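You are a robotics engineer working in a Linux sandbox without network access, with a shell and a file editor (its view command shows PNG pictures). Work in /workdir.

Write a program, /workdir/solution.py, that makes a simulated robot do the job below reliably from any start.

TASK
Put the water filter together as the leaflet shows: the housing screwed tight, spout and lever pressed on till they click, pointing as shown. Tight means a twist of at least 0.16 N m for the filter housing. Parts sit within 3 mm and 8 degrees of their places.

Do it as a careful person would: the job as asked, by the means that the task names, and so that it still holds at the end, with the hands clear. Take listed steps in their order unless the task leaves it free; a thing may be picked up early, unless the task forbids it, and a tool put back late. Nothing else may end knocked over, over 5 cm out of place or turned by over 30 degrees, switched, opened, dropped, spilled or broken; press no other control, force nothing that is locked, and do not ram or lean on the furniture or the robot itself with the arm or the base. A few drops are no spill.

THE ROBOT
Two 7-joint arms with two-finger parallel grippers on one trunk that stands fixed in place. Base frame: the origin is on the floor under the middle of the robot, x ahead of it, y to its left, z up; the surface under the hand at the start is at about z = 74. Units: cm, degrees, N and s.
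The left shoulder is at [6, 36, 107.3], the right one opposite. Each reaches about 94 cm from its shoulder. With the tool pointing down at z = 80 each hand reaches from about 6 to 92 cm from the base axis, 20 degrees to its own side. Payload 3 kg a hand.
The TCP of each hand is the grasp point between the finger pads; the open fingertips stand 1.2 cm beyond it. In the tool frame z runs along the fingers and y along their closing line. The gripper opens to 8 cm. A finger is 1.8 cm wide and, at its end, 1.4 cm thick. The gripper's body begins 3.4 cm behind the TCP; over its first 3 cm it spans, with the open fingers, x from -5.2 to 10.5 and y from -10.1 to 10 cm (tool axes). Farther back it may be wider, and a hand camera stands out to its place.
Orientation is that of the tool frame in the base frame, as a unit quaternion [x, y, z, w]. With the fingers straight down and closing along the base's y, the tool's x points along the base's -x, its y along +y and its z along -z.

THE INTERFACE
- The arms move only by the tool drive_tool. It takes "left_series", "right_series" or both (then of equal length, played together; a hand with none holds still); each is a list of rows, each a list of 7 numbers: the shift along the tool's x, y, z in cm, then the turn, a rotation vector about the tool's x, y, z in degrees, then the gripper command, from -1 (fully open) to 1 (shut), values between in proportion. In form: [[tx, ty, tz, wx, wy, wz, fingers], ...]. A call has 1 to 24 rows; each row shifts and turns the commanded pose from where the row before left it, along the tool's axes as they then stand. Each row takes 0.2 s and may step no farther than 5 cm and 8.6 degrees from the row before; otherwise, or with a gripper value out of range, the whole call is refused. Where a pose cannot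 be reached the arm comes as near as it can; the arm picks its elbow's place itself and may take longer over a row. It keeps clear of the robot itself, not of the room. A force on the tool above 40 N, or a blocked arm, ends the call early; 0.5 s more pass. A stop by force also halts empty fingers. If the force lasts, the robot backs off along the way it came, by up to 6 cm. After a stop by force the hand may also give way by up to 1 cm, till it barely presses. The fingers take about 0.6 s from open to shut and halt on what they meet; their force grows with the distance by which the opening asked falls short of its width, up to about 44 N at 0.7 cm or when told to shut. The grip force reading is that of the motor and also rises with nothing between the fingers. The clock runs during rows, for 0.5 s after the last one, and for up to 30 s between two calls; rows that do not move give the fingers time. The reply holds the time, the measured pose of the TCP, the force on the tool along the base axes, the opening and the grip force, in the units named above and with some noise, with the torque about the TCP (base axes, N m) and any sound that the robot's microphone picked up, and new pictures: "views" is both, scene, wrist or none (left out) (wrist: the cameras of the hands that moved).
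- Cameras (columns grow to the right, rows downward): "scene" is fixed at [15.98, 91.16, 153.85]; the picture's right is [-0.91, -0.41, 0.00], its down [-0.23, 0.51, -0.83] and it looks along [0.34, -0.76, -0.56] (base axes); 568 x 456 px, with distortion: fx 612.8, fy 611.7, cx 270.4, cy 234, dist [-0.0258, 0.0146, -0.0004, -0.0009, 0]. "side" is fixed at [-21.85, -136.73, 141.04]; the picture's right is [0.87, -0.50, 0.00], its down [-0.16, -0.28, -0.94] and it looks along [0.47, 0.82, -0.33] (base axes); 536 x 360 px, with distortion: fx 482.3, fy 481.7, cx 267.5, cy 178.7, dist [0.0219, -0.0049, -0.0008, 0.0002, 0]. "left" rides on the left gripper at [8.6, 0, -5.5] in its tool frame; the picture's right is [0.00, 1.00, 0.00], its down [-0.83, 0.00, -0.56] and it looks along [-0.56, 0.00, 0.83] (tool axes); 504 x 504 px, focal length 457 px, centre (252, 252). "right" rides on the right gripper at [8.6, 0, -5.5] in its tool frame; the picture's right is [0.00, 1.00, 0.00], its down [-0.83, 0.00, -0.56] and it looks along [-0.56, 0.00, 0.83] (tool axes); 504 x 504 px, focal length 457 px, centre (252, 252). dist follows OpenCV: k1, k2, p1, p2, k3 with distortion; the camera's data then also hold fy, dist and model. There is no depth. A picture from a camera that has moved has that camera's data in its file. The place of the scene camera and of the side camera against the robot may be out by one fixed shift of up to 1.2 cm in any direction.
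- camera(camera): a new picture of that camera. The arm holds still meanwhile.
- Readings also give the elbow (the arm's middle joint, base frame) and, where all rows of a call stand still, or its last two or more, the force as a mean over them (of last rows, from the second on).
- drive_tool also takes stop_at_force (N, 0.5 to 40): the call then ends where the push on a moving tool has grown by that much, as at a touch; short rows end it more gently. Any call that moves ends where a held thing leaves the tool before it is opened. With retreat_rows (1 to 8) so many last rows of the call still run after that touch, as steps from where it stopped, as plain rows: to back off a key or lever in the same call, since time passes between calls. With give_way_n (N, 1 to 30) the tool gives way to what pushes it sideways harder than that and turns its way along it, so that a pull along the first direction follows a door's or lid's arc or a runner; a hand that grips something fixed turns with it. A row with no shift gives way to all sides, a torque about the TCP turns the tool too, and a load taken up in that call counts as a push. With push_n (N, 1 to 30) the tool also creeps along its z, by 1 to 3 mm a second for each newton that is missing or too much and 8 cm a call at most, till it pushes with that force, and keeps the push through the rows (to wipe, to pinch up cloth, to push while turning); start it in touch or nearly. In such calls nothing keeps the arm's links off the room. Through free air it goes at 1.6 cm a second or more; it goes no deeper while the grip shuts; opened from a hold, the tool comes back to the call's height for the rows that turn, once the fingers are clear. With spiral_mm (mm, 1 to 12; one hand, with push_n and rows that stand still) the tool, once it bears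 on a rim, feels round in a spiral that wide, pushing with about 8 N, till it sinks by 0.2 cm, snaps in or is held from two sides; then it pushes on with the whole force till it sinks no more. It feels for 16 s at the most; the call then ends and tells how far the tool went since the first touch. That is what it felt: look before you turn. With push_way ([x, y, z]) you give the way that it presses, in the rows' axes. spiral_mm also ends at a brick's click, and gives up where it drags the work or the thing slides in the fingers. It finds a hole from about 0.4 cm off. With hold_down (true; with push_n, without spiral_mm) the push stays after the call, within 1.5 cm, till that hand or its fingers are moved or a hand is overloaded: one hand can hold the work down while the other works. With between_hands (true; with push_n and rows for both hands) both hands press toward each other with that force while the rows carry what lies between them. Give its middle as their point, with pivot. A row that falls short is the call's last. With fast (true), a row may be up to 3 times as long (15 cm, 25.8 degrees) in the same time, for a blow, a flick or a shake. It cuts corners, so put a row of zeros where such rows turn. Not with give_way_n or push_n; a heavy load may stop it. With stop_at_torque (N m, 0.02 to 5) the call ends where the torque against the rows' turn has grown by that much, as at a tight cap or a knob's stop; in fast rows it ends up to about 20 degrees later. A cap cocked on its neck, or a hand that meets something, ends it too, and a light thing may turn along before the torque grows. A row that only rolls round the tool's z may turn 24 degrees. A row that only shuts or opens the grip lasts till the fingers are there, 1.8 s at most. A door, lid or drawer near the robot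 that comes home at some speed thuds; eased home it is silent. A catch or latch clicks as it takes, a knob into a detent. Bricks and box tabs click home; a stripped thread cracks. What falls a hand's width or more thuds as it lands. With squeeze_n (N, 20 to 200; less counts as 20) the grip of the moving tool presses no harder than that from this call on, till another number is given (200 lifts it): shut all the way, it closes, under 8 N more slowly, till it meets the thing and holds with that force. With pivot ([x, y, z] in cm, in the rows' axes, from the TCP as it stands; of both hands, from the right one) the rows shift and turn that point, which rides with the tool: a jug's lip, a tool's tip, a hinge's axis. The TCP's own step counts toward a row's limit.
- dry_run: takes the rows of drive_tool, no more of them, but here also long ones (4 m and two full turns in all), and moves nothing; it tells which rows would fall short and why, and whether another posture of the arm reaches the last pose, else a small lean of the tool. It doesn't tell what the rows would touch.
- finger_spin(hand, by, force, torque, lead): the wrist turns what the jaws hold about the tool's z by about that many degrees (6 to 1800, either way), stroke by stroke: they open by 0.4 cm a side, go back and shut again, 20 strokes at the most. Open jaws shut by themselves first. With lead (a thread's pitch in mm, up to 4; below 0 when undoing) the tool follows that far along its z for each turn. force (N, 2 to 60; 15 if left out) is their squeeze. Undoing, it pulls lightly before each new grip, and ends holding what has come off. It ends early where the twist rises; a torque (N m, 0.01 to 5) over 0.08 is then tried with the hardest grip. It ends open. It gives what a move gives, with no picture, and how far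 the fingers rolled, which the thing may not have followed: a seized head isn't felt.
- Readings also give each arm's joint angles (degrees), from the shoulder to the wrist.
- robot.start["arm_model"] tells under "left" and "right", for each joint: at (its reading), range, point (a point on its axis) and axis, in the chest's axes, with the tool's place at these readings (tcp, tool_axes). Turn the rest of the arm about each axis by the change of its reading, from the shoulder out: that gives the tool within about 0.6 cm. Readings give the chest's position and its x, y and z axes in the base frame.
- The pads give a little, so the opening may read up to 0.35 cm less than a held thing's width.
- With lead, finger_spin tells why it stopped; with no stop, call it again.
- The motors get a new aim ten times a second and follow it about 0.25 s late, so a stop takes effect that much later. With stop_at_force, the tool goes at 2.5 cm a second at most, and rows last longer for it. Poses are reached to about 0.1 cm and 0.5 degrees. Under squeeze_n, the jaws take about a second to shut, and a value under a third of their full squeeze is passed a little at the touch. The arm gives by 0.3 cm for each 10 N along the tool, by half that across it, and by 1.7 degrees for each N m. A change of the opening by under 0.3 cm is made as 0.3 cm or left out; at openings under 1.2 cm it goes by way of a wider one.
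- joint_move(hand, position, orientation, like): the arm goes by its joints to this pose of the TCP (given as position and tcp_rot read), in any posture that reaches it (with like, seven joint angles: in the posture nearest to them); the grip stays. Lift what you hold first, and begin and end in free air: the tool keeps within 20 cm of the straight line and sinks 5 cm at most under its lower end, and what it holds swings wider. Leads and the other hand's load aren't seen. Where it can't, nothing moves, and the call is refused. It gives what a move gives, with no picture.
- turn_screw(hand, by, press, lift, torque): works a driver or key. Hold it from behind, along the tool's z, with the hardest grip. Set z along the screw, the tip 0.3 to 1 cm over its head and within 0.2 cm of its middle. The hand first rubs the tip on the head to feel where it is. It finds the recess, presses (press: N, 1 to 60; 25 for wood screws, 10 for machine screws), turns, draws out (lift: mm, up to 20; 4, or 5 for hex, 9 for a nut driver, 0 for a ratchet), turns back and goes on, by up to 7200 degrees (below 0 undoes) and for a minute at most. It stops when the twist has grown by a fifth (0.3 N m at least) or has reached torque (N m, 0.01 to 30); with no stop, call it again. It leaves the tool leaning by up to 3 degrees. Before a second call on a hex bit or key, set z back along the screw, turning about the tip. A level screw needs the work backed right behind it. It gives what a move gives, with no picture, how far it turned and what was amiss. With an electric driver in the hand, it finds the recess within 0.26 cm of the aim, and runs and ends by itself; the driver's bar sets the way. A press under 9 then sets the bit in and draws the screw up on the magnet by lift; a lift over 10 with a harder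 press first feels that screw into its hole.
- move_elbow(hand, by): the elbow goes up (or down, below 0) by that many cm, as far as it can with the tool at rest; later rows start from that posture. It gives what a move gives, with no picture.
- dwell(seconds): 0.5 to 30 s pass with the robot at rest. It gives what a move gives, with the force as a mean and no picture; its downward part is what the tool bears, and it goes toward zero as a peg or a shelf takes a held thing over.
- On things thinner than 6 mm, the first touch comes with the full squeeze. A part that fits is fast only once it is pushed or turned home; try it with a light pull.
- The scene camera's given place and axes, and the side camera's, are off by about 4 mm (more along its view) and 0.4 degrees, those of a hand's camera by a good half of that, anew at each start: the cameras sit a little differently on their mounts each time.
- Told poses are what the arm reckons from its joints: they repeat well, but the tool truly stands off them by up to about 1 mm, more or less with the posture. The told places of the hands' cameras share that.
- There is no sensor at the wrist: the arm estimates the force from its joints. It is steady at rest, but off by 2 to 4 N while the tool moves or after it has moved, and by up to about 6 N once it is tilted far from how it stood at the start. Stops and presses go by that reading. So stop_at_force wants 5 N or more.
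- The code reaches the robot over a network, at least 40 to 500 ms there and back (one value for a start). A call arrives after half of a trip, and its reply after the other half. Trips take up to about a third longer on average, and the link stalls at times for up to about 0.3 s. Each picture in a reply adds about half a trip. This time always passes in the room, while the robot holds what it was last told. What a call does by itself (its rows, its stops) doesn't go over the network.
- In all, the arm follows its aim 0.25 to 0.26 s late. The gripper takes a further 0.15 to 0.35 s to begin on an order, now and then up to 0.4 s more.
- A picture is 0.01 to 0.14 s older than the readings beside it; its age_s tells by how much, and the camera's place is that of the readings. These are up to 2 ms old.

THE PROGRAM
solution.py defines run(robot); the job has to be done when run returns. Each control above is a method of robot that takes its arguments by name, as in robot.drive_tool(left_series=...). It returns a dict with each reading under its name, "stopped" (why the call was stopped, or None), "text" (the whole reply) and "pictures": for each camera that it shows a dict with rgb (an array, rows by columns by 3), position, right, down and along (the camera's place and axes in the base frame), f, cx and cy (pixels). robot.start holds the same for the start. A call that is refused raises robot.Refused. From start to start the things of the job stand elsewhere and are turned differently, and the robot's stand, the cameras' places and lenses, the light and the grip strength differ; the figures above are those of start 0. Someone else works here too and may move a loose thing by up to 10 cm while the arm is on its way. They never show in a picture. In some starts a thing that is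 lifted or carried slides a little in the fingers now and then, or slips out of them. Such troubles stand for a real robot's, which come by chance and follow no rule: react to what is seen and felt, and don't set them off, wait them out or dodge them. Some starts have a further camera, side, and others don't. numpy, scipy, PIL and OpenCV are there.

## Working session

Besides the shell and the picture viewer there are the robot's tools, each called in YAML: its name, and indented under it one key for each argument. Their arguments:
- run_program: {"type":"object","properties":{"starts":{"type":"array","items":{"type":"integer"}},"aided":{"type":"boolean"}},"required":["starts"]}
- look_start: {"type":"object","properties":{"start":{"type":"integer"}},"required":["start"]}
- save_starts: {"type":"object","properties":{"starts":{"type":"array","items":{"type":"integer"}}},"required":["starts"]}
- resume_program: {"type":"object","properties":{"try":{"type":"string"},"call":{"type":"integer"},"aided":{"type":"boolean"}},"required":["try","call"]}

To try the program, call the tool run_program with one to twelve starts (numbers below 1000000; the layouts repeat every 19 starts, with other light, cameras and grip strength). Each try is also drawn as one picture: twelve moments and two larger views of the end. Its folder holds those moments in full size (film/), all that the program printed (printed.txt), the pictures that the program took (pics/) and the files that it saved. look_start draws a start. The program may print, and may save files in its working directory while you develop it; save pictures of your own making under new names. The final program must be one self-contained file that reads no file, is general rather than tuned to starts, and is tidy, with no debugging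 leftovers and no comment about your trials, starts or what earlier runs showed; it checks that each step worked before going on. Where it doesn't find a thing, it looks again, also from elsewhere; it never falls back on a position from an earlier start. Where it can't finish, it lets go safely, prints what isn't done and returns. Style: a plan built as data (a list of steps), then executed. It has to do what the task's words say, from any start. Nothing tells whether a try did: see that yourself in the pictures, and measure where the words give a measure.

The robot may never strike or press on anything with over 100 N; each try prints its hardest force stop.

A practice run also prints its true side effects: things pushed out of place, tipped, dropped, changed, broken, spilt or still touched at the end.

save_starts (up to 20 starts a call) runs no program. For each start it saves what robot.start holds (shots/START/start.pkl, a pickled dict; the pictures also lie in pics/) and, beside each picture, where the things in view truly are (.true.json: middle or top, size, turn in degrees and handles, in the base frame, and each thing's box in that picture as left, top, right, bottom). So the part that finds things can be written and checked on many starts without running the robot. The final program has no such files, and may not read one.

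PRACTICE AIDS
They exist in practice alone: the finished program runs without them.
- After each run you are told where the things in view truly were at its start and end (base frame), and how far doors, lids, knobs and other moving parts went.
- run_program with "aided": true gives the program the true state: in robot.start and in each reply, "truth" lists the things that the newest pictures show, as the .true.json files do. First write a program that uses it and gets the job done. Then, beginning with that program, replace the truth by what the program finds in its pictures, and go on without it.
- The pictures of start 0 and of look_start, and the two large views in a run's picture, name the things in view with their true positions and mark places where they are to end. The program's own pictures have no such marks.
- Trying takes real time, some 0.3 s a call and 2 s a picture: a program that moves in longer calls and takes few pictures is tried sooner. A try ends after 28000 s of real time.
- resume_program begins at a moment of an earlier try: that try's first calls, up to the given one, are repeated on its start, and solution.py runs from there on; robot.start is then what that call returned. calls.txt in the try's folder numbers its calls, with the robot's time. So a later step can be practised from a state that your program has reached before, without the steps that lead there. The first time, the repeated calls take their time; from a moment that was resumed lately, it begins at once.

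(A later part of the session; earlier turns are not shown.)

```bash
cd /workdir/dev && sed -n 371,700p src/i_job.py; cat tail.py
```

```text
        if step.centre_on:
            guide = self.things[step.centre_on]
            seat[:2, 3] = carry(guide.pose, guide.shape.hull[:, 2].max() * Z)[:2]
        return seat

    def see_base(self, view, doubt, *in_front):
        """Find the base in a close view."""
        thing, support = fit(self.things["base"], [view], self.others("base") + list(in_front),
                             np.array([doubt, doubt, 0, 0, 0, 5 * doubt]))
        if support < 0.3:
            self.unsure.add("base")
            raise Trouble("the base is not where it was")
        self.note("base", thing)

    def tool_for(self, step, arm, place):
        """The tool pose that puts the held part at the place, with no needless turn of a round one."""
        if KINDS[step.part].round:
            place = place @ turn(Z, -heading(inverse(arm.held.pose) @ place))
        return place @ inverse(arm.load.pose)

    def release(self, step, arm, place):
        """Let go of the part, which then rests at the place, and leave it: backward if it overhangs a finger."""
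        self.note(step.part, Thing(KINDS[step.part].shape, place))
        arm.let_go()
        if arm.grip.back_out:
            arm.line(arm.aim @ shift(z=-arm.grip.back_out), stride=1.0)
        arm.line(raised(arm.aim, LOOK_FROM), stride=1.5)

    def set_down(self, step, leg):
        """Rest the part at a stop and let go of it."""
        arm = leg.arm
        if step.part == "spout" and lean(leg.end) < 10:
            self.insert(step._replace(seat=inverse(self.things["base"].pose) @ leg.end, short_by=0.8), leg)
        else:
            self.carry_to(arm, raised(leg.end, 2.0))
            self.see_load(arm, arm.look())
            tool = self.tool_for(step, arm, leg.end)
            arm.line(raised(tool, 1.2))
            arm.feel_to(raised(tool, -0.3), 5, 0.12)
        self.release(step, arm, leg.end)
        if step.topples:
            self.unsure.add(step.part)

    def compare(self, step, arm, doubt):
        """See the held part and its seat in one picture. Gives the part's pose in the frame of the seat."""
        view = arm.look()
        self.see_base(view, doubt, arm.held)
        self.see_load(arm, view)
        return inverse(self.seat_of(step)) @ arm.held.pose

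    def line_up(self, step, arm):
        """Compare part and seat in pictures from lower and lower, till the part is right above it."""
        self.compare(step, arm, 0.35)
        for height in step.looks[-1:] * 3:
            tool = raised(self.tool_for(step, arm, self.seat_of(step)), height)
            arm.line(at_level(tool, max(tool[2, 3], arm.aim[2, 3] - 0.5)))
            if arm.aim[2, 3] > tool[2, 3] + 0.05 and arm.feel_to(tool, 6, 0.25) > 0.3:
                raise Trouble(f"the {step.part} met something above its seat")
            miss = self.compare(step, arm, 0.12)
            if np.linalg.norm(miss[:2, 3]) < 0.1 and lean(arm.held.pose) < 1.0:
                return

    def insert(self, step, leg):
        """Carry the part over its seat, line it up and lower it, feeling for the way in if it meets a rim."""
        arm = leg.arm
        self.carry_to(arm, raised(leg.end, step.looks[0] - step.let_go_at))
        self.line_up(step, arm)
        tool = self.tool_for(step, arm, self.seat_of(step))
        arm.line(raised(tool, step.looks[-1] - 0.1))
        goal = raised(tool, step.lower_to)
        if all(arm.feel_to(goal, force, 0.15) > min(step.short_by, 0.3) for force in step.pushes):
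            arm.feel_for_hole()
        if arm.pose[2, 3] > goal[2, 3] + step.short_by:
            raise Trouble(f"the {step.part} does not go down to its seat")

    def point_right(self, step, arm):
        """Let go of the part, which stands loose on its seat, to see which way it points; then turn it as need be."""
        self.release(step, arm, raised(self.seat_of(step), step.lower_to))
        if not self.see_on_base(step.part, arm.look(), 0.35):
            self.unsure.add(step.part)
            raise Trouble(f"the {step.part} does not stand on its seat")
        seat = raised(self.seat_of(step), step.lower_to)
        off = heading(inverse(seat) @ self.things[step.part].pose)
        tool = seat @ turn(Z, off) @ arm.grip.tool
        arm.line(raised(tool, 2.5))
        if arm.feel_to(tool, 8, 0.25) > 0.3:
            raise Trouble(f"the hand met something on its way to the {step.part}")
        arm.close_on(step.part)
        if abs(off) > 1.5:
            arm.follow(between(arm.aim, seat @ arm.grip.tool, swing=2.0))

    def click(self, arm):
        """Press the part till it is heard to snap in."""
        for force in (26, 34):
            if not arm.clicked:
                arm.play([raised(arm.aim, -0.08 * k) for k in range(1, 25)], stop_at_force=force)
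                arm.ease_off()

    def press_home(self, step, arm):
        """Point the part and press it in, with a new grip if it does not click."""
        for _ in range(3):
            if not arm.clicked:
                self.point_right(step, arm)
                self.click(arm)
        if not arm.clicked:
            raise Trouble(f"the {step.part} does not click")

    def seat(self, step, leg):
        """Put the part on its seat, let go and look whether it sits there."""
        arm, name = leg.arm, step.part
        arm.clicked = False
        self.insert(step, leg)
        if step.clicks:
            self.press_home(step, arm)
        self.release(step, arm, self.seat_of(step))
        self.seated.append(name)
        seen = self.see_on_base(name, arm.look(), 0.35)
        off = abs(heading(inverse(self.seat_of(step)) @ self.things[name].pose))
        if step.clicks and seen and off > 8:
            self.faults.append(f"the {name} points {off:.0f} degrees off")
        if not step.clicks and not seen:
            self.rule_out_elsewhere(name)

    def see_on_base(self, name, view, doubt):
        """Find the base, and the part on it, in a close view. False if the part does not show clearly."""
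        on_base = inverse(self.things["base"].pose) @ self.things[name].pose
        self.see_base(view, doubt)
        search, thing = Search([view], []), Thing(KINDS[name].shape, self.things["base"].pose @ on_base)
        score, thing = search.judge(thing, np.array([0.08, 0.08, 0.15, 0.5, 0.5, 3.0]))
        if not KINDS[name].round:
            score, thing = search.judge_turn(thing)
        if score > SITS:
            self.note(name, thing)
        return score > SITS

    def rule_out_elsewhere(self, name):
        """A part that went on by feel but does not show clearly counts as seated if it lies nowhere around."""
        on_base = inverse(self.things["base"].pose) @ self.things[name].pose
        self.seated.remove(name)
        self.unsure.add(name)
        self.look_near(name)
        seat = self.things["base"].pose @ on_base
        if name not in self.unsure and distance(self.things[name].pose, seat) > 3:
            raise Trouble(f"the {name} has come off its seat")
        self.note(name, Thing(KINDS[name].shape, seat))
        self.seated.append(name)

    def next_leg(self, step):
        """Plan with room to spare if there is any, else with less."""
        here = self.holder.held if self.holder else self.things[step.part]
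        seat, stops = raised(self.seat_of(step), step.let_go_at), self.stops(step, here)
        for way, leeway in ((step, 0.0), (step.in_a_crowd(), 0.1), (step.in_a_crowd(), 0.7)):
            leg = plan_leg(list(self.arms.values()), way, here.pose, seat, stops, self.room(step.part, leeway=leeway))
            if leg:
                return leg
        self.survey(STATIONS[0])
        raise Trouble(f"no hand can bring the {step.part} to its seat")

    def put(self, step):
        """Do what the part needs next: look for it, take it, or put it down. True once it is seated."""
        missing = self.unsure & {"base", step.part}
        if missing:
            self.look_for(min(missing))
        elif step.part not in self.seated:
            leg = self.next_leg(step)
            self.shunned.append((leg.arm, (leg.end if self.holder else leg.start) @ leg.grip.tool))
            (self.take if not self.holder else self.seat if leg.to_seat else self.set_down)(step, leg)
            self.shunned.pop()
        return step.part in self.seated

    # -- screwing

    def screwed(self, step):
        """The pose of the part as far as it is screwed down."""
        return raised(self.things["base"].pose @ step.seat, -min(step.pitch * self.turned / 360, step.travel))

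    def knob_of(self, step, arm):
        """The tool pose on the knob, with the wrist as it stands."""
        tool = self.screwed(step) @ step.knob.tool
        return tool @ turn(Z, heading(inverse(tool) @ arm.aim))

    def go_to_knob(self, step):
        """Bring the hand that is best placed over the knob, unless one is there already. Gives its arm."""
        arm = min(self.arms.values(), key=lambda arm: distance(arm.aim, self.screwed(step)))
        if distance(arm.aim, raised(self.knob_of(step, arm), LOOK_FROM)) > 3:
            reach = Reach(list(self.arms.values()), self.screwed(step), SPINS, [step.knob], self.room(step.part))
            leg = best_leg(reach, reach, [step.knob])
            if not leg:
                raise Trouble(f"no hand can reach the knob of the {step.part}")
            arm = self.use(leg.arm)
            self.swing(arm, raised(leg.start @ step.knob.tool, LOOK_FROM))
            self.see_base(arm.look(), 0.35)
        arm.grip = step.knob
        arm.let_go()
        return arm

    def grip_anew(self, step, arm):
        """Turn the open hand back, clear of the part, as far as is needed and the wrist goes; then grip the knob."""
        arm.line(raised(self.knob_of(step, arm), 0.5))
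        needed = max(step.degrees - self.turned, 0) + 80 - arm.roll_room(1)
        arm.roll(-max(min(needed, arm.roll_room(-1) - 12), 0), 22)
        arm.line(self.knob_of(step, arm))
        arm.close_on(step.part)

    def stroke(self, step, arm, firm):
        """Turn the knob while pressing on it: fast while it runs free, then slowly. True if the twist stopped it."""
        to_go, before, room = step.degrees - self.turned, arm.pose, arm.roll_room(1)
        degrees, rate = (20, 2) if firm else (min(to_go - 50, 200), 10) if to_go > 60 else (max(to_go, 0) + 20, 4)
        stopped = arm.roll(min(degrees, room - 8), rate, wait=4, push_n=step.push, stop_at_torque=step.twist)
        by_wrist = room - arm.roll_room(1)
        self.turned += by_wrist - wrap(by_wrist + spin_between(before, arm.pose))
        return "torque" in str(stopped)

    def tighten(self, step):
        """Turn the part till it is down and two strokes in a row meet the twist.

        Strokes near the end start from a new grip, as a hand that also pulls sideways would turn the base along.
        """
        if "base" in self.unsure:
            self.look_for("base")
        arm, firm = self.go_to_knob(step), 0
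        self.grip_anew(step, arm)
        for _ in range(MOST_STROKES):
            firm = firm + 1 if self.stroke(step, arm, firm) else 0
            if firm == 2 or self.turned > step.degrees + 400:
                break
            if arm.roll_room(1) < 30 or (not firm and self.turned >= step.degrees - 60):
                arm.play([raised(arm.aim, 0.05 * step.push * (not firm))])
                arm.let_go()
                arm.aim = arm.pose
                self.grip_anew(step, arm)
        if firm < 2:
            raise Trouble(f"the {step.part} does not get tight")
        if self.turned < step.degrees - 100:
            back = min(90, arm.roll_room(-1) - 8)
            arm.roll(-back, 6, wait=4, push_n=step.push)
            self.turned -= back
            raise Trouble(f"the {step.part} binds before it is down")
        self.release(step, arm, raised(self.things["base"].pose @ step.seat, -step.travel))
        self.see_on_base(step.part, arm.look(), 0.5)
        return True

    # -- going through the plan

    def back_off(self):
        """Take the hands up and away from whatever they touch."""
        for arm in self.arms.values():
            if arm.aim[2, 3] < CRUISE:
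                if arm.grip and not arm.load:
                    arm.let_go()
                arm.line(raised(arm.aim, 4), stride=1.5)

    def note_drop(self, step):
        arm = self.holder
        self.things[step.part], arm.load = Thing(KINDS[step.part].shape, arm.held.pose), None
        self.unsure.add(step.part)

    def do(self, step):
        """Work at the step till it is done. After a trouble, back off and go on from what is seen then."""
        work, troubles, shaken = self.put if isinstance(step, Put) else self.tighten, [], False
        for _ in range(MOST_ROUNDS):
            try:
                if shaken:
                    shaken = False
                    self.back_off()
                if work(step):
                    return
            except Trouble as trouble:
                if isinstance(trouble, Dropped):
                    self.note_drop(step)
                troubles, shaken = troubles + [trouble], True
                if len(troubles) == MOST_TROUBLES:
                    break
        raise Trouble(troubles[-1] if troubles else "it makes no headway")

    def put_away(self, step):
        """Rest what a hand still holds on the table, or else on whatever is under it."""
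        arm = self.holder
        here = [arm.grip._replace(tool=inverse(arm.load.pose))]
        for stop in self.stops(step, arm.held):
            leg = best_leg(Hold(arm), Reach([arm], stop, step.equals, here, self.room()), here)
            if leg:
                return self.set_down(step, leg)
        arm.feel_to(raised(arm.aim, TABLE - lowest(arm.aim, arm.bodies)[0]), 6)
        return self.release(step, arm, arm.held.pose)

    def wind_up(self, step):
        """Leave the hands empty and clear of the work, as far as that can be done."""
        chores = [self.back_off, lambda: self.holder and self.put_away(step)]
        for chore in chores + [functools.partial(self.use, arm) for arm in self.arms.values()]:
            try:
                chore()
            except Dropped:
                self.note_drop(step)
            except Trouble as trouble:
                self.faults.append(str(trouble))


def run(robot):
    job = Job(robot)
    for number, step in enumerate(PLAN):
        try:
            job.do(step)
        except Trouble as trouble:
            job.faults += [f"{step}: {trouble}"] + [str(later) for later in PLAN[number + 1:]]
            break
    job.wind_up(step)
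    for fault in job.faults:
        print("Not done:", fault)


# ---- development logging
import pickle, time, traceback
np.set_printoptions(precision=2, suppress=True, linewidth=200)
_DROP=[]
_LOG, _NOTES, _ST = [], [], {'t': 0, 'truth': {}}
_CEN={'seal':('rubber seal',(0,0,.6)),'cartridge':('carbon cartridge',(0,0,3.65)),'sleeve':('pleated sleeve',(0,0,4.2)),'stopper':('cartridge stopper',(0,0,1.3)),'housing':('filter housing',(0,0,6.5)),'spout':('filter spout',(2.45,0,5.87)),'lever':('filter lever',(0,-1.05,.9)),'base':('water filter base',(0,.9,2.9)),'stand':('spout stand',(0,0,1.35))}
def _say(*a): _NOTES.append(f"{len(_LOG)-1:3d} {_ST['t']:6.1f} "+' '.join(str(x) for x in a))
def _err(name, thing):
    t=_ST['truth'].get(_CEN[name][0]); c=carry(thing.pose,_CEN[name][1]); s=f"{name} {c} h{heading(thing.pose):.1f} l{lean(thing.pose):.1f}"
    return s+(f" ERR {c-t['centre']} true yaw {t['yaw']} tilt {t['tilt']}" if t else '')
def _inhand(o):
    j=_ST.get('job')
    if not j or 'left_position' not in o: return
    for h,a in j.arms.items():
        if a.load is None: _ST.pop(h,None); continue
        n=next((n for n,k in KINDS.items() if k.shape is a.load.shape),'seal'); t=[t for t in o.get('truth') or [] if t['name']==_CEN[n][0]]
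        if not t: continue
        p=carry(inverse(frame(o[h+'_position'],Rotation.from_quat(o[h+'_tcp_rot']).as_matrix())),t[0]['centre'])
        p0=_ST.get(h,carry(a.load.pose,_CEN[n][1]))
        if np.linalg.norm(p-p0)>.25: _say('  SLID',n,p-p0,'tilt',t[0]['tilt'],'z',t[0]['centre'][2],'w',o[h+'_width']); p0=p
        _ST[h]=p0
def _moved(o):
    j=_ST.get('job'); last=_ST.setdefault('last',{})
    for t in o.get('truth') or []:
        if 'tilt' not in t or 'centre' not in t or t['name'].startswith('divider') or t['name']=='leaflet': continue
        p=last.get(t['name']); last[t['name']]=t
        if p is None: continue
        near=min([np.linalg.norm(np.subtract(o[h+'_position'],t['centre'])) for h in('left','right') if h+'_position' in o] or [0])
        held=j and any(a.load is not None and _CEN[next((n for n,k in KINDS.items() if k.shape is a.load.shape),'seal')][0]==t['name'] for a in j.arms.values())
        d=np.subtract(t['centre'],p['centre'])
        if not held and (np.linalg.norm(d)>1.6 or abs(t['tilt']-p['tilt'])>10): _say('  MOVED',t['name'],d,'to',t['centre'],'tilt',t['tilt'],'dyaw',wrap(t['yaw']-p['yaw']),'hand',round(near))
    _ST['now']=last
def _state():
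    n=_ST.get('now',{}); b=n.get('water filter base')
    if not b: return ''
    B=frame(b['centre'])@turn(Z,b['yaw'])@frame(-np.array(_CEN['base'][1]))
    return f"base {b['centre'][:2]} {b['yaw']} "+' '.join(f"{k} {carry(inverse(B),n[v[0]]['centre']).round(1)} y{wrap(n[v[0]]['yaw']-b['yaw']):.0f} t{n[v[0]]['tilt']}" for k,v in _CEN.items() if k==_ST.get('part') and v[0] in n)
class _Proxy:
    def __init__(s, robot): s._r = robot; s.start = robot.start; s.Refused = robot.Refused; _LOG.append(('start', {}, dict(robot.start)))
    def __getattr__(s, name):
        def call(**kw):
            if len(_LOG)>650: raise RuntimeError('watchdog')
            j=_ST.get('job');a=j and j.holder
            if a and _ST.get('part') in _DROP and name=='drive_tool' and len(kw)==1 and len(rows:=list(kw.values())[0])>=5 and np.abs(np.array(rows)[:,:3]).sum()>8:
                _DROP.remove(_ST['part']);k=list(kw)[0];g=rows[0][6];z=a.pose[2,3];n=2
                wide=1-(a.grip.width+1.2)/4
                s._r.drive_tool(**{k:rows[:2]+[r[:6]+[wide] for r in rows[2:5]]});kw={k:[[0]*6+[g]]}
                o=dict(s._r.drive_tool(**kw));o['stopped']='the held thing left the tool';_LOG.append((name,kw,o));_say('FORCED DROP');_inhand(o);_moved(o);return o
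            try: o = getattr(s._r, name)(**kw)
            except s.Refused as e: _LOG.append((name, kw, str(e))); _say('REFUSED',name,e); raise
            _LOG.append((name, kw, dict(o))); _ST['t']=o.get('time_s',_ST['t'])
            if name=='camera': _ST['truth']={t['name']:t for t in o.get('truth') or [] if 'centre' in t}
            _inhand(o); _moved(o)
            h='left' if 'left_series' in kw or kw.get('hand')=='left' else 'right'
            if o.get('stopped') or o.get('heard') or 'push_n' in kw: _say('   *',name,{k:v for k,v in kw.items() if 'series' not in k and k not in('position','like','orientation')},'|',str(o.get('stopped'))[:70],'| heard',o.get('heard'),'z',o[h+'_position'][2],'F',o[h+'_contact_force'],'T',o[h+'_wrist_torque'],'w',o[h+'_width'],'j7',o[h+'_joint angles'][6],_state())
            return o
        return call
def _wrap(cls,name,after=None,before=None):
    f=getattr(cls,name)
    def g(*a,**k):
        if before: before(*a,**k)
        try: r=f(*a,**k)
        except Trouble as e:
            if not getattr(e,'said',0): _say('TROUBLE in',name,e); e.said=1
            raise
        if after: after(r,*a,**k)
        return r
    setattr(cls,name,g)
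_fit=fit
def fit(*a,**k):
    r=_fit(*a,**k); _ST['sup']=r[1]; return r
_wrap(Search,'judge',lambda r,*a,**k:_ST.update(score=r[0]))
_wrap(Job,'note',lambda r,j,n,t:_say('  note',_err(n,t),f"sup {_ST.get('sup',0):.2f} score {_ST.get('score',0):.2f}"))
_wrap(Job,'see_load',lambda r,j,arm,*a:_say('  load',_err(next((n for n,k in KINDS.items() if k.shape is arm.load.shape),'seal'),arm.held),f"sup {r:.2f} w {arm.width} inhand {arm.load.pose[:3,3]}"))
_wrap(Job,'take',lambda r,j,s,leg:None,lambda j,s,leg:_say('TAKE',s.part,leg.arm.side,'tilt',round(lean(leg.grip.tool@DOWN)),'worth',round(leg.worth,1)))
for _n in 'survey look_for set_down seat tighten click see_on_base point_right rule_out_elsewhere put_away look_near'.split(): _wrap(Job,_n,None,lambda *a,_n=_n,**k:_say(_n.upper()))
_wrap(Job,'put');_wrap(Job,'tighten');_wrap(Job,'see_on_base',lambda r,*a:_say('  seen',r));_wrap(Job,'stroke',lambda r,j,*a:_say('  turned',round(j.turned),r));_wrap(Job,'do',None,lambda j,s:_ST.update(job=j,part=s.part))
_TIP={}
_EXTRA=dict(seal=spare_grips(SEAL,.9,2.6,(45,40,-30),depth=.5),lever=along_lever(1.25,(45,40,-30))+along_lever(.7,(135,130,-120),.2),stopper=spare_grips(STOPPER,1.17,4.8,(45,42,72,68,-58,-175,175),depth=.5))
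_nl=Job.next_leg
def _next(j,step):
    if not _TIP.get(step.part): return _nl(j,step)
    here=j.holder.held if j.holder else j.things[step.part];A=list(j.arms.values());room=j.room(step.part)
    spots=np.unique(np.round([carry(s,here.shape.middle)[:2] for s in j.stops(step._replace(topples=()),Thing(here.shape,frame(here.middle)))[:48]]),axis=0);spots=spots[np.argsort(np.linalg.norm(spots-here.middle[:2],axis=1))][:8]
    if j.holder: G=[j.holder.grip._replace(tool=inverse(j.holder.load.pose))];st=Hold(j.holder)
    else:
        G=[g for g in step.grips if not g.for_seating]+_EXTRA.get(step.part,[]);G=best_few(G,Reach(A,here.pose,step.equals,G,room).by_grip()) or G[:1];st=Reach(A,here.pose,step.equals,G,room)
    L=[best_leg(st,Reach(A,frame([*p,TABLE+.6+_TIP[step.part][0][2,3]])@turn(Z,y)@resting(here.shape,_TIP[step.part][0])[0],step.equals,G,room),G) for p in spots for y in range(0,360,60)]
    L=[l for l in L if l];_say('TIPPING',len(L))
    if not L:
        if j.holder: _TIP[step.part]=[]
        return _nl(j,step)
    return max(L,key=first)
Job.next_leg=_next
_wrap(Job,'set_down',lambda r,j,s,leg:(_say('  SET at lean',round(lean(leg.end)),_state()),_TIP.get(s.part) and _TIP[s.part].pop(0)))
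_run = run
def run(robot):
    try: _run(_Proxy(robot))
    except Exception: print(traceback.format_exc()[-100:]); _say(traceback.format_exc())
    finally: pickle.dump(_LOG, open('log.pkl', 'wb')); open('notes.txt','w').write('\n'.join(_NOTES)+'\n')
```

```bash
cd /workdir/dev && ls /workdir/runs | tail -30; ls /workdir/runs/044_start123; cat /workdir/runs/044_start123/printed.txt; sed -n 60,200p /workdir/runs/044_start123/calls.txt | cut -c1-200
```

```text
040_start108
040_start109
041_start110
041_start111
041_start112
042_start113
042_start114
042_start115
042_start116
042_start117
042_start118
043_start102
043_start114
043_start82
043_start90
043_start95
044_start119
044_start120
044_start121
044_start122
044_start123
044_start124
044_start125
044_start126
044_start127
044_start128
045_start119
045_start122
045_start123
045_start128
calls.txt
film
film.png
pics
printed.txt
solution.py
60 98.2 s camera
61 99.3 s drive_tool
62 100.8 s drive_tool
63 100.9 s camera
64 101.9 s drive_tool
65 105.1 s drive_tool
66 106.3 s drive_tool
67 107.8 s drive_tool
68 107.9 s camera
69 109.5 s drive_tool
70 111.4 s joint_move
71 112.5 s drive_tool
72 113.5 s drive_tool
73 113.6 s camera
74 114.5 s drive_tool
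75 117.2 s drive_tool
76 118.4 s drive_tool
77 119.6 s drive_tool
78 119.6 s camera
79 123.3 s drive_tool
80 123.4 s camera
81 124.7 s drive_tool
82 125.7 s drive_tool
83 128.6 s joint_move
84 131.3 s joint_move
85 131.4 s camera
86 132.6 s joint_move
87 132.7 s camera
88 136.5 s joint_move
89 140.6 s drive_tool
90 142.0 s drive_tool
91 143.2 s drive_tool
92 144.2 s drive_tool
93 145.9 s joint_move
94 146.0 s camera
95 147.4 s joint_move
96 147.4 s camera
97 153.8 s joint_move
98 155.1 s drive_tool
99 155.9 s drive_tool
100 155.9 s camera
101 157.2 s drive_tool
102 160.0 s drive_tool
103 161.7 s drive_tool
104 162.8 s drive_tool
105 162.9 s camera
106 170.9 s drive_tool
107 172.1 s drive_tool
108 172.2 s camera
109 173.4 s drive_tool
110 176.6 s drive_tool
111 177.7 s drive_tool
112 179.3 s drive_tool
113 181.1 s drive_tool
114 184.9 s joint_move
115 189.0 s joint_move
116 190.3 s drive_tool
117 191.5 s drive_tool
118 191.5 s camera
119 192.9 s drive_tool
120 195.7 s drive_tool
121 197.3 s drive_tool
122 198.5 s drive_tool
123 198.5 s camera
124 202.8 s drive_tool
125 202.9 s camera
126 204.2 s drive_tool
127 205.8 s drive_tool
128 205.8 s camera
129 206.9 s drive_tool
130 207.0 s camera
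131 208.2 s drive_tool
132 213.6 s drive_tool
133 216.1 s drive_tool
134 217.3 s drive_tool
135 218.8 s drive_tool
136 218.9 s camera
137 220.6 s drive_tool
138 224.4 s joint_move
139 227.3 s joint_move
140 228.7 s drive_tool
141 229.9 s drive_tool
142 229.9 s camera
143 230.8 s drive_tool
144 233.6 s drive_tool
145 234.7 s drive_tool
146 236.0 s drive_tool
147 236.1 s camera
148 239.8 s drive_tool
149 239.8 s camera
150 241.1 s drive_tool
151 242.9 s drive_tool
152 243.0 s camera
153 244.0 s drive_tool
154 246.5 s drive_tool
155 247.7 s drive_tool
156 249.2 s drive_tool
157 249.3 s camera
158 253.7 s drive_tool
159 256.4 s joint_move
160 257.9 s drive_tool
161 259.6 s drive_tool
162 259.6 s camera
163 260.6 s drive_tool
164 263.3 s drive_tool
165 264.8 s drive_tool
166 266.0 s drive_tool
167 266.0 s camera
168 275.4 s drive_tool
169 277.9 s drive_tool
170 278.0 s camera
171 279.3 s drive_tool
172 282.2 s drive_tool
173 283.2 s drive_tool
174 284.8 s drive_tool
175 287.5 s drive_tool
176 291.8 s joint_move
177 293.0 s drive_tool
178 294.1 s drive_tool
179 294.2 s camera
180 295.1 s drive_tool
181 298.0 s drive_tool
182 299.2 s drive_tool
183 300.4 s drive_tool
184 300.4 s camera
185 304.3 s drive_tool
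186 304.4 s camera
187 306.5 s drive_tool
188 311.5 s drive_tool
189 311.6 s camera
190 313.1 s drive_tool
191 315.0 s drive_tool
192 316.2 s drive_tool
193 317.8 s drive_tool
194 317.8 s camera
195 318.9 s drive_tool
196 319.8 s drive_tool
197 322.8 s drive_tool
198 323.5 s drive_tool
199 325.2 s drive_tool
200 331.0 s drive_tool
```

```bash
cd /workdir/dev && cat src/e_*.py src/f_*.py
```

```text
# ---------------------------------------------------------------- pictures

PAINTS = {name: np.uint16(1 << bit) for bit, name in enumerate(
    ["any", "table", "chrome", "red", "wood", "blue", "glass", "pale", "dark"])}


def filled(like, pixels):
    """A mask as large as `like`, with the convex hull of the pixels set."""
    corners = cv2.convexHull(np.rint(np.clip(pixels, -2000, 2000) * 16).astype(np.int32))
    return cv2.fillConvexPoly(np.zeros(like.shape[:2], np.uint8), corners, 1, shift=4)


class View:
    """A picture of a hand camera, with the pose that it was taken from and what of the robot is in the way."""

    def __init__(self, picture, pose, in_front):
        self.rgb, self.focal = picture["rgb"], picture["f"]
        self.centre = np.array([picture["cx"], picture["cy"]]) - 0.5
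        self.size = np.array(self.rgb.shape[1::-1])
        self.pose, self.eye, self.in_front = pose, pose[:3, 3], in_front
        self.smooth = cv2.GaussianBlur(self.rgb.astype(np.float32), (0, 0), 0.8)

    def project(self, points):
        p = (points - self.eye) @ self.pose[:3, :3]
        return p[..., :2] / np.maximum(p[..., 2:], 0.1) * self.focal + self.centre

    def faces(self, points):
        return bool(((points - self.eye) @ self.pose[:3, 2]).max() > 1)

    def shows(self, pixels, margin=0):
        return ((pixels >= margin) & (pixels <= self.size - 1 - margin)).all(-1)

    def scale(self, point):
        """Pixels to the centimetre at a point."""
        return self.focal / max((point - self.eye) @ self.pose[:3, 2], 5.0)

    def sample(self, layer, pixels, border=cv2.BORDER_REPLICATE):
        return cv2.remap(layer, pixels.astype(np.float32), None, cv2.INTER_LINEAR, borderMode=border)

    def silhouette(self, things):
        """Which pixels the things cover."""
        cover = np.zeros(self.rgb.shape[:2], np.uint8)
        for thing in things:
            for solid in thing.shape.solids:
                corners = carry(thing.pose, solid.hull)
                cover |= filled(cover, self.project(corners)) * self.faces(corners)
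        return cover > 0

    def paints(self):
        """For each pixel the paints that it may have, as bits. Colours are taken against the wood of the table."""
        tone = np.log(self.smooth + 4)
        red, blue = tone[..., 0] - tone[..., 1], tone[..., 2] - tone[..., 1]
        wood = (red > 0) & (red < 0.3) & (blue > -0.7) & (blue < -0.12) & (red < -0.9 * blue)
        tone -= np.median(tone[wood], axis=0) if wood.mean() > 0.03 else np.log([150, 130, 100])
        red, cold, light = tone[..., 0] - tone[..., 1], tone[..., 2] - tone[..., 0], tone[..., 1]
        table = (np.abs(cold) < 0.11) & (np.abs(red) < 0.09) & (light > -0.9)
        masks = {"table": table, "chrome": ~table | (np.abs(light) > 0.4),
                 "red": (red > 0.4) & (cold < -0.25) & (cold > -1.25 * red),
                 "wood": (cold < -0.15) & (red > 0.08) & (red < 0.4), "blue": cold > 0.7,
                 "glass": (cold > 0.33) & (light > -0.9), "pale": (cold > 0.11) & (cold < 0.52) & (light > -0.7),
                 "dark": (light < -0.55) & (cold > 0.05) & (cold < 0.7)}
        return sum(mask * PAINTS[name] for name, mask in masks.items())

    def edge_strength(self, pixels, across, reach):
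        """How strong an edge runs across each given way, at half pixels from -reach to reach. From 0 to 1."""
        steps = np.arange(-reach - 1, reach + 1.1, 0.5)[:, None]
        sideways = across[:, None, ::-1] * (1, -1)
        line = pixels[:, None] + steps * across[:, None]
        colours = np.mean([self.sample(self.smooth, line + k * sideways) for k in (-1.5, 0.0, 1.5)], axis=0)
        change = np.linalg.norm(colours[:, 4:] - colours[:, :-4], axis=2) / (colours[:, 2:-2].mean(2) + 40)
        return change ** 2 / (change ** 2 + 0.07 ** 2) * 0.8 + 0.2 * change / (change + 0.5)


# ---------------------------------------------------------------- fitting a shape to the edges in pictures

class Outline:
    """The visible edges of a thing in some views, and how they would move with it about the frame `hinge`."""

    def __init__(self, thing, views, others, hinge, reach):
        self.reach = reach
        rates, strengths = [np.zeros((0, 6))], [np.zeros((0, 4 * reach + 1))]
        for view in views:
            points, ways = thing.shape.edges(carry(inverse(thing.pose), view.eye))
            points, ways = carry(thing.pose, points), ways @ thing.pose[:3, :3].T
            seen = view.shows(view.project(points), 3)
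            for blocker in others + view.in_front:
                seen[seen] = ~blocker.hides(points[seen], view.eye)
            if not seen.any():
                continue
            points, ways = points[seen], ways[seen]
            pixels = view.project(points)
            across = unit(view.project(points + 0.01 * ways) - pixels)[:, ::-1] * (1, -1)
            axes = hinge[:3, :3].T
            flows = list(axes) + [np.radians(np.cross(axis, points - hinge[:3, 3])) for axis in axes]
            rates.append(np.column_stack([((view.project(points + 0.01 * flow) - pixels) * across).sum(1) / 0.01
                                          for flow in flows]))
            strengths.append(view.edge_strength(pixels, across, reach))
        self.rates, strength = np.vstack(rates), np.vstack(strengths)
        self.count = len(self.rates)
        before, here, after = strength[:, :-2], strength[:, 1:-1], strength[:, 2:]
        self.peaks = np.where((here > before) & (here >= after), here, 0.0)
        self.places = (np.arange(1 - 2 * reach, 2 * reach)
                       + np.clip((before - after) / np.minimum(2 * (before + after - 2 * here), -1e-9), -1, 1)) / 2

    def search(self, doubt):
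        """The change, out of a grid over the three most doubtful ways, that lays most edges on edges."""
        sway = doubt * np.sqrt(np.mean(self.rates ** 2, axis=0))
        ways = [k for k in np.argsort(-sway)[:3] if sway[k] > 0.7]
        counts = [int(np.clip(2 * sway[k], 2, 9)) for k in ways]
        changes = np.zeros((int(np.prod([2 * n + 1 for n in counts])), 6))
        changes[:, ways] = list(itertools.product(*[np.linspace(-2.5, 2.5, 2 * n + 1) for n in counts]))
        blur = max([1.0] + [1.5 * sway[k] / n for k, n in zip(ways, counts)])
        bell = np.exp(-0.5 * (np.arange(-int(5 * blur), int(5 * blur) + 1) / (2 * blur)) ** 2)
        worth = np.max([w * np.roll(self.peaks, k - len(bell) // 2, 1) for k, w in enumerate(bell)], axis=0)
        some = np.arange(0, self.count, self.count // 400 + 1)
        bins = np.rint(2 * (changes * doubt) @ self.rates[some].T).astype(int) + 2 * self.reach - 1
        score = worth[some, np.clip(bins, 0, worth.shape[1] - 1)].mean(1) - 0.004 * (changes ** 2).sum(1)
        return changes[score.argmax()] * doubt

    def nearest(self, change, slack):
        """For each point after the change: the pixels to its likeliest edge, and how much that counts."""
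        misses = self.places - (self.rates @ change)[:, None]
        worth = self.peaks / (1 + (misses / slack) ** 2)
        pick = np.arange(self.count), worth.argmax(1)
        return misses[pick], worth[pick] / (1 + (misses[pick] / slack) ** 2)

    def settle(self, doubt, so_far, slack):
        """The change that weighs the edges against the pose first believed, which lies `so_far` behind."""
        change, belief = np.zeros(6), np.diag(doubt ** -2.0)
        for wide in (2.0, 1.5, 1.0, 1.0):
            misses, weights = self.nearest(change, wide * slack)
            weighted = self.rates.T * weights * min(1.0, 60 / self.count)
            change += np.linalg.solve(weighted @ self.rates + belief, weighted @ misses - belief @ (so_far + change))
        return change


def fit(thing, views, others, doubt, hinge=None, solid=True):
    """Lay the thing on the pictures' edges. Gives it, and the share of its visible edges that the pictures bear out.

    `doubt` is how far it may be off, along (cm) and about (degrees) the axes of `hinge`.
    """
    hinge = frame(thing.middle) if hinge is None else hinge
    doubt, total = np.maximum(doubt, 1e-4), np.zeros(6)
    slack = 1.0 if len(views) == 1 else 1.8
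    size = np.linalg.norm(thing.hull - hinge[:3, 3], axis=1).max()
    sway = max(doubt[:3].max(), np.radians(doubt[3:].max()) * size) * max(view.scale(thing.middle) for view in views)
    now = thing
    for search in (1.0, 0.25, 0.0, 0.0):
        outline = Outline(now, views, others + [now] * solid, hinge, int(min(3 * search * sway, 90)) + 6)
        if outline.count < 12:
            return thing, 0.0
        total += outline.search(search * doubt) if search else outline.settle(doubt, total, slack)
        now = thing.moved(hinge @ frame(total[:3]) @ turn(total[3:], 1) @ inverse(hinge))
    return now, float(outline.nearest(np.zeros(6), 2 * slack)[1].mean())


# ---------------------------------------------------------------- finding things

CELL = 0.5
GROUND = np.stack(np.meshgrid(spread(15, 110, CELL), spread(-75, 75, CELL), [TABLE], indexing="ij"), -1)[:, :, 0]
ON_TABLE = np.array([0.4, 0.4, 0.02, 0.1, 0.1, 4.0])
TUMBLED = np.array([0.4, 0.4, 0.15, 2.0, 2.0, 4.0])
TRAYS = {BASE: PAINTS["red"] | PAINTS["blue"], STAND: PAINTS["red"] | PAINTS["blue"] | PAINTS["pale"]}


def blurred(layer, width):
    return cv2.GaussianBlur(layer.astype(np.float32), (0, 0), width / CELL)


def around(point, radius):
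    """The cells near a point."""
    return np.linalg.norm((GROUND - point)[..., :2], axis=2) < radius


def right_way_up(lever, view):
    """The lever, turned over if its upper face does not show as it should: only the underside has a hole."""
    hub, upright = LEVER.solids[0], lean(lever.pose) < 90
    face = carry(lever.pose, hub.ring(0.75, hub.high if upright else hub.low))
    shades = view.sample(view.smooth, view.project(np.array([[face.mean(0), *face]])))[0].sum(1)
    if abs(lever.pose[2, 2]) > 0.9 and upright == (shades[0] < 0.6 * np.median(shades)):
        return Thing(LEVER, lever.pose @ shift(z=hub.high) @ UPSIDE_DOWN)
    return lever


def settled(thing, trays):
    """The thing as it comes to rest on the table and on the trays under it."""
    middle, points = thing.middle, thing.skin
    columns = np.repeat(points[:, None], 40, axis=1)
    columns[..., 2] = TABLE + np.linspace(0, 3.9, 40)
    tops = [np.where(tray.gap(columns) < -0.25, columns[..., 2] + 0.3, TABLE).max(1) for tray in trays]
    lifts = np.max(tops + [np.full(len(points), TABLE)], axis=0) - points[:, 2]
    slopes = np.array(list(itertools.product(np.linspace(-0.4, 0.4, 33), repeat=2)))
    rises = (lifts - slopes @ (points - middle)[:, :2].T).max(1)
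    best = np.argmin(rises + 0.05 * np.linalg.norm(slopes, axis=1))
    tip = turn(np.cross([*slopes[best], 0], Z), np.degrees(1))
    return thing.moved(frame(middle + rises[best] * Z) @ tip @ frame(-middle))


class Search:
    """Looks through some views for things, leaving out the pixels that known things account for."""

    def __init__(self, views, known):
        self.views, self.known = views, []
        self.codes = [np.where(view.silhouette(view.in_front), 0, view.paints | PAINTS["any"]) for view in views]
        self.account_for(*known)

    def account_for(self, *things):
        """Leave out the pixels of the things, except for paints that must be of something that lies on them."""
        self.known += things
        for (view, codes), thing in itertools.product(zip(self.views, self.codes), things):
            codes[view.silhouette([thing])] &= TRAYS.get(thing.shape, 0)

    def from_above(self, paint, height):
        """For each cell, at a height over the table: in how many views it has the paint, and how many show it."""
        counts = 0
        for view, codes in zip(self.views, self.codes):
            layers = np.float32(np.dstack([codes & PAINTS[paint], codes & (PAINTS[paint] | PAINTS["any"])]) > 0)
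            counts = counts + view.sample(layers, view.project(GROUND + height * Z), cv2.BORDER_CONSTANT)
        return counts[..., 0], counts[..., 1]

    def likeness(self, thing, offsets=np.zeros((1, 3))):
        """At each offset: the share of the silhouette with the right paint, less the share of its halo with it."""
        breadth = np.prod(np.sort(np.ptp(thing.shape.hull, axis=0))[:2])
        grain, tally = np.clip(breadth / 80, 0.2, 0.5), np.zeros((4, len(offsets)))
        halo = int(round(0.7 / grain))
        for view, codes in zip(self.views, self.codes):
            corners, step = view.project(thing.hull), grain * view.scale(thing.middle)
            if not view.shows(corners, -10).any() or np.ptp(corners) > 1500:
                continue
            low = corners.min(0) - (halo + 1) * step
            wanted = np.zeros(np.ceil(np.ptp(corners, axis=0)[::-1] / step).astype(int) + 2 * halo + 3, np.uint16)
            holes = np.zeros_like(wanted)
            for solid in thing.shape.solids:
                cover = filled(holes, (view.project(carry(thing.pose, solid.hull)) - low) / step)
                wanted |= cover * PAINTS[solid.paint]
                if solid.bore and solid.paint == "pale":
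                    holes |= filled(holes, (view.project(carry(thing.pose, solid.mouth)) - low) / step)
            around = (cv2.dilate(wanted, np.ones((2 * halo + 1,) * 2)) > 0) & (wanted == 0)
            shifts = view.project(thing.middle + offsets) - view.project(thing.middle)
            for row, cells in ((0, (wanted > 0) & (holes == 0)), (2, around)):
                pixels = low + np.argwhere(cells)[:, ::-1] * step + shifts[:, None]
                seen = cv2.remap(codes, pixels.astype(np.float32), None, cv2.INTER_NEAREST)
                paint = np.bitwise_or.reduce(wanted, axis=None) if row else wanted[cells]
                counts = np.count_nonzero([seen & paint, seen & (paint | PAINTS["any"])], axis=2)
                tally[row:row + 2] += counts * grain ** 2
        return tally[0] / np.maximum(tally[1], 0.3 * breadth) - 0.7 * tally[2] / (tally[3] + 0.3)

    def spots(self, kind, rest, area):
        """The few places in the area with a patch of the kind's paint and size."""
        hull = carry(rest, kind.shape.hull)
        width = np.sqrt(np.prod(np.ptp(hull[:, :2], axis=0))) / 2
        painted, shown = self.from_above(kind.paint, hull[:, 2].max() * 0.55)
        share = [blurred(painted, w) / (blurred(shown, w) + 0.1) for w in (0.7 * width, 1.7 * width)]
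        patch = share[0] - share[1]
        peaks = np.argwhere((patch == cv2.dilate(patch, np.ones((7, 7)))) & (patch > 0.08) & (shown > 0.9) & area)
        return [GROUND[i, j] for i, j in peaks[np.argsort(-patch[tuple(peaks.T)])][:8]]

    def patches(self, kind, rest, area):
        """For each spot and yaw, the best likeness near the spot and the thing that has it."""
        reach = 1.0 + np.ptp(carry(rest, kind.shape.hull)[:, :2], axis=0).max() / 5
        offsets = np.array(list(itertools.product(*[np.linspace(-reach, reach, 11)] * 2, [0])))
        yaws = [0] if kind.round and abs(rest[2, 2]) > 0.99 else range(0, 360, 15)
        for spot, yaw in itertools.product(self.spots(kind, rest, area), yaws):
            thing = Thing(kind.shape, frame(spot) @ turn(Z, yaw) @ rest)
            scores = self.likeness(thing, offsets)
            yield scores.max(), thing.moved(frame(offsets[scores.argmax()]))

    def streaks(self, kind, rest, area):
        """For each yaw, how well the outline of a thin thing lies on a streak of its paint at best, and the thing."""
        layers = [painted / (shown + 0.1) for painted, shown in (self.from_above(kind.paint, z) for z in (0.6, 1.8))]
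        for share, yaw in itertools.product(layers, range(0, 360, 8)):
            thing, outline = Thing(kind.shape, turn(Z, yaw) @ rest), np.zeros((41, 41), np.uint8)
            outline[tuple(np.rint(thing.skin[:, :2] / CELL + 20).astype(int).T)] = 1
            halo = cv2.dilate(outline, np.ones((5, 5))) - outline
            match = cv2.filter2D(share, -1, outline / outline.sum() - halo / halo.sum()) * area
            yield 1.6 * match.max(), thing.moved(frame(GROUND[np.unravel_index(match.argmax(), match.shape)]))

    def judge(self, thing, doubt=ON_TABLE, hinge=None):
        """Fit the thing to the edges. Gives a score, which is about 1.5 for a true find, and the thing."""
        thing, support = fit(thing, self.views, self.known, doubt, hinge)
        return self.likeness(thing)[0] + support, thing

    def judge_at_rest(self, thing):
        """Judge a thing that lies on the table, or wholly or partly on a tray."""
        trays = [other for other in self.known if other.shape in TRAYS]
        score, thing = self.judge(thing)
        if any(tray.gap(thing.skin).min() < -0.3 for tray in trays):
            for _ in range(2):
                score, thing = self.judge(settled(thing, trays), TUMBLED)
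        return score, thing

    def judge_turn(self, thing):
        """Judge a thing whose place is known well after small turns about the vertical, and take the best."""
        hinge = frame(thing.pose[:3, 3])
        turned = [thing.moved(hinge @ turn(Z, yaw) @ inverse(hinge)) for yaw in (-8, -4, 0, 4, 8)]
        return max([self.judge(guess, np.array([0.05, 0.05, 0.02, 0.2, 0.2, 1.5])) for guess in turned], key=first)

    def find(self, kind, area):
        """The score and the place of the likeliest thing of this kind in the area."""
        judged = [(0.0, None)]
        for number, rest in enumerate(resting(kind.shape, *kind.tips)):
            guesses = (self.streaks if kind.thin else self.patches)(kind, rest, area)
            for likeness, guess in sorted(guesses, key=first)[::-1][:4]:
                if likeness > max(0.3, max(judged, key=first)[0] - 1.0):
                    score, thing = self.judge_at_rest(guess)
                    judged.append((score - 0.08 * (number > 0), thing))
        return max(judged, key=first)

    def table_top(self):
        """The cells within the edges of the table."""
        wood, shown = self.from_above("table", 0)
        sure = cv2.morphologyEx((wood > 0.75 * shown + 0.1).astype(np.uint8), cv2.MORPH_OPEN, np.ones((5, 5)))
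        _, labels, stats, _ = cv2.connectedComponentsWithStats(sure)
        wood = np.isin(labels, 1 + np.flatnonzero(stats[1:, cv2.CC_STAT_AREA] * CELL ** 2 > 200))
        return np.outer(wood.any(1), wood.any(0))

    def clutter(self, top):
        """Points of what else may stand on the table: where no view sees through to the wood."""
        points = []
        for height in (1.5, 3.5, 5.0):
            wood, shown = self.from_above("table", height)
            hidden = (wood < 0.3) & (shown > 0.7) & top
            taken = cv2.morphologyEx(hidden.astype(np.uint8), cv2.MORPH_OPEN, np.ones((4, 4)))
            points.append(GROUND[::3, ::3][taken[::3, ::3] > 0] + height * Z)
        return np.vstack(points)

    def leaflets(self, top):
        """The leaflets: paper that rises behind a long straight foot on the table top."""
        (table, shown), (paper, _) = self.from_above("table", 0), self.from_above("pale", 0)
        table, paper = [(layer / (shown + 1e-3)).astype(np.float32) for layer in (table, paper)]
        foot = np.roll(table * top, 2, 0) * np.roll(paper, -2, 0) * np.roll(paper, -6, 0)
        foot -= 0.5 * np.roll(table, -2, 0) + 0.5 * np.roll(table, -6, 0)
        yaws, steps, lengths = range(-14, 15), spread(-21, 21, CELL), []
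        for yaw in yaws:
            line = np.zeros((len(steps),) * 2, np.float32)
            cells = carry(turn(Z, yaw), np.outer(steps, Y))[:, :2] / CELL + len(steps) // 2
            np.add.at(line, tuple(np.rint(cells).astype(int).T), CELL)
            lengths.append(cv2.filter2D(foot, -1, line, borderType=cv2.BORDER_CONSTANT) - 0.03 * abs(yaw))
        lengths, found = np.array(lengths), []
        while lengths.max() > 7:
            k, i, j = np.unravel_index(lengths.argmax(), lengths.shape)
            found.append(Thing(LEAFLET, frame(GROUND[i, j]) @ turn(Z, yaws[k])))
            lengths[:, :, max(j - len(steps), 0):j + len(steps)] = 0
        return found
```

```bash
cd /workdir/dev && cat > probe.py <<'E'
def run(robot):
    s = robot.start
    print("stopped:", s.get("stopped"), "heard:", s.get("heard"))
    for h in ("left", "right"):
        print(h, s.get(h + "_position"), s.get(h + "_tcp_rot"), s.get(h + "_contact_force"), s.get(h + "_width"))
    for cam in ("scene", "side"):
        try:
            o = robot.camera(camera=cam)
        except robot.Refused:
            continue
        for t in o.get("truth") or []:
            if "centre" in t and not t["name"].startswith("divider"):
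                print(cam, t["name"], t["centre"], t.get("yaw"), t.get("tilt"))
E
cp probe.py ../solution.py
```

```text
(no output)
```

resume_program:
  try: "044_start123"
  call: 114
  aided: true

```text
start 123: the program ran to its end; ended at 185 s after 2 calls; force stops 0; side effects: none; picture: runs/046_start123/film.png
truly, at the start (base frame, cm): water filter base middle [53.9, 7.4, 76.9], turned 10.0 degrees; rubber seal middle [44.1, 21.6, 74.6], turned 122.0 degrees; carbon cartridge middle [33.8, 6.9, 77.6], turned -56.0 degrees; pleated sleeve middle [37.2, 31.5, 78.2], turned 124.0 degrees; cartridge stopper middle [51.6, -21.0, 75.3], turned 65.0 degrees; filter housing middle [46.7, -9.9, 77.6], turned 84.0 degrees; filter spout middle [33.3, -14.6, 81.1], turned -104.0 degrees; filter lever middle [30.3, 16.6, 74.9], turned 174.0 degrees; upper tier middle [52.5, -35.0, 75.6], turned -180.0 degrees; leaflet middle [77.6, 11.5, 87.3], turned -92.0 degrees; divider middle [36.5, -37.9, 77.0], turned -180.0 degrees; spout stand middle [34.5, -10.1, 75.3], turned -104.0 degrees; inner lid middle [52.5, -44.5, 74.9], turned -180.0 degrees; divider middle [36.5, -42.1, 77.0], turned -180.0 degrees; divider rack middle [36.5, -40.0, 75.1], turned -90.0 degrees; sesame brittle packet middle [43.5, 46.8, 75.3], turned -2.0 degrees
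truly, at the end (base frame, cm): 
stopped: None heard: None
left [37.98, 51.99, 108.01] [0.0, 1.0, 0.0, -0.001] [-0.3, 0.9, 0.7] 4.4
right [38.02, -52.03, 107.98] [0.001, 1.0, 0.0, 0.001] [-1.5, -0.9, -0.3] 6.8
```

```bash
cd /workdir/runs/046_start123; ls . pics film; cat calls.txt | tail -5; ls pics | head; cat pics/*scene*.json 2>/dev/null | head -c 1500
```

```text
.:
calls.txt
film
film.png
pics
printed.txt
solution.py

film:
00_0s.png
01_12s.png
02_44s.png
03_57s.png
04_69s.png
05_88s.png
06_99s.png
07_118s.png
08_131s.png
09_154s.png
10_185s.png
11_185s.png

pics:
140_scene.json
140_scene.png
141_side.json
141_side.png
112 179.3 s drive_tool
113 181.1 s drive_tool
114 184.9 s joint_move
115 184.9 s camera
116 185.1 s camera
140_scene.json
140_scene.png
141_side.json
141_side.png
{"position": [9.88, 94.5, 164.54], "right": [-0.9165, -0.4, 0.0], "down": [-0.2518, 0.5769, -0.777], "along": [0.3108, -0.7121, -0.6295], "f": 612.8, "cx": 270.4, "cy": 234.0, "fy": 611.7, "dist": [-0.0258, 0.0146, -0.0004, -0.0009, 0], "model": "radial", "age_s": 0.053}
```

View /workdir/runs/046_start123/film.png

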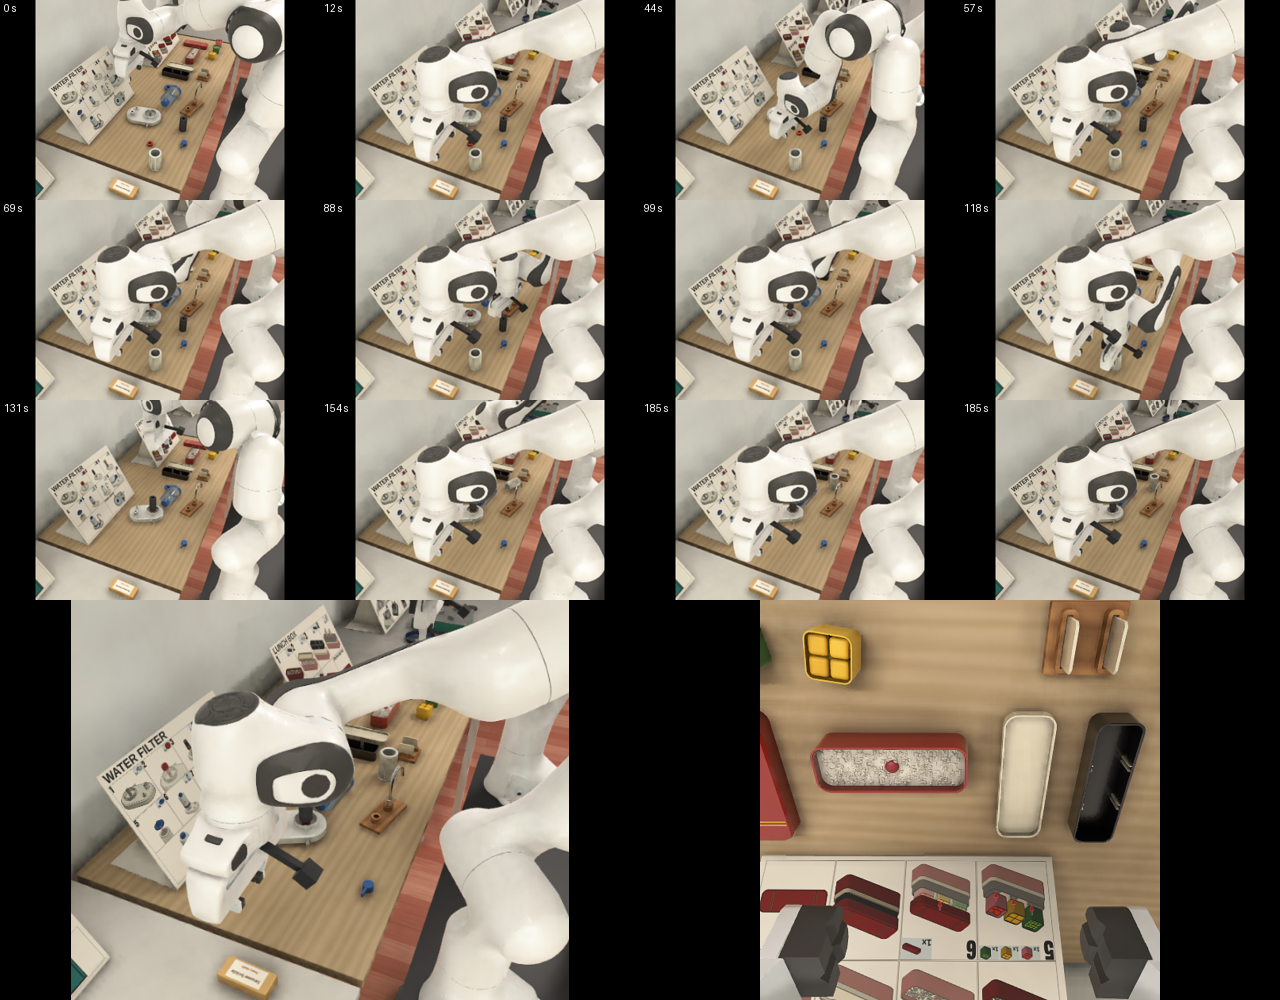

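```bash
cd /workdir/dev && cat > probe.py <<'E'
def run(robot):
    s = robot.start
    print("stopped:", s.get("stopped"), "heard:", s.get("heard"))
    for h in ("left", "right"):
        print(h, s.get(h + "_position"), s.get(h + "_tcp_rot"), s.get(h + "_contact_force"), s.get(h + "_width"))
    robot.camera(camera="scene")
E
cp probe.py ../solution.py
```

```text
(no output)
```

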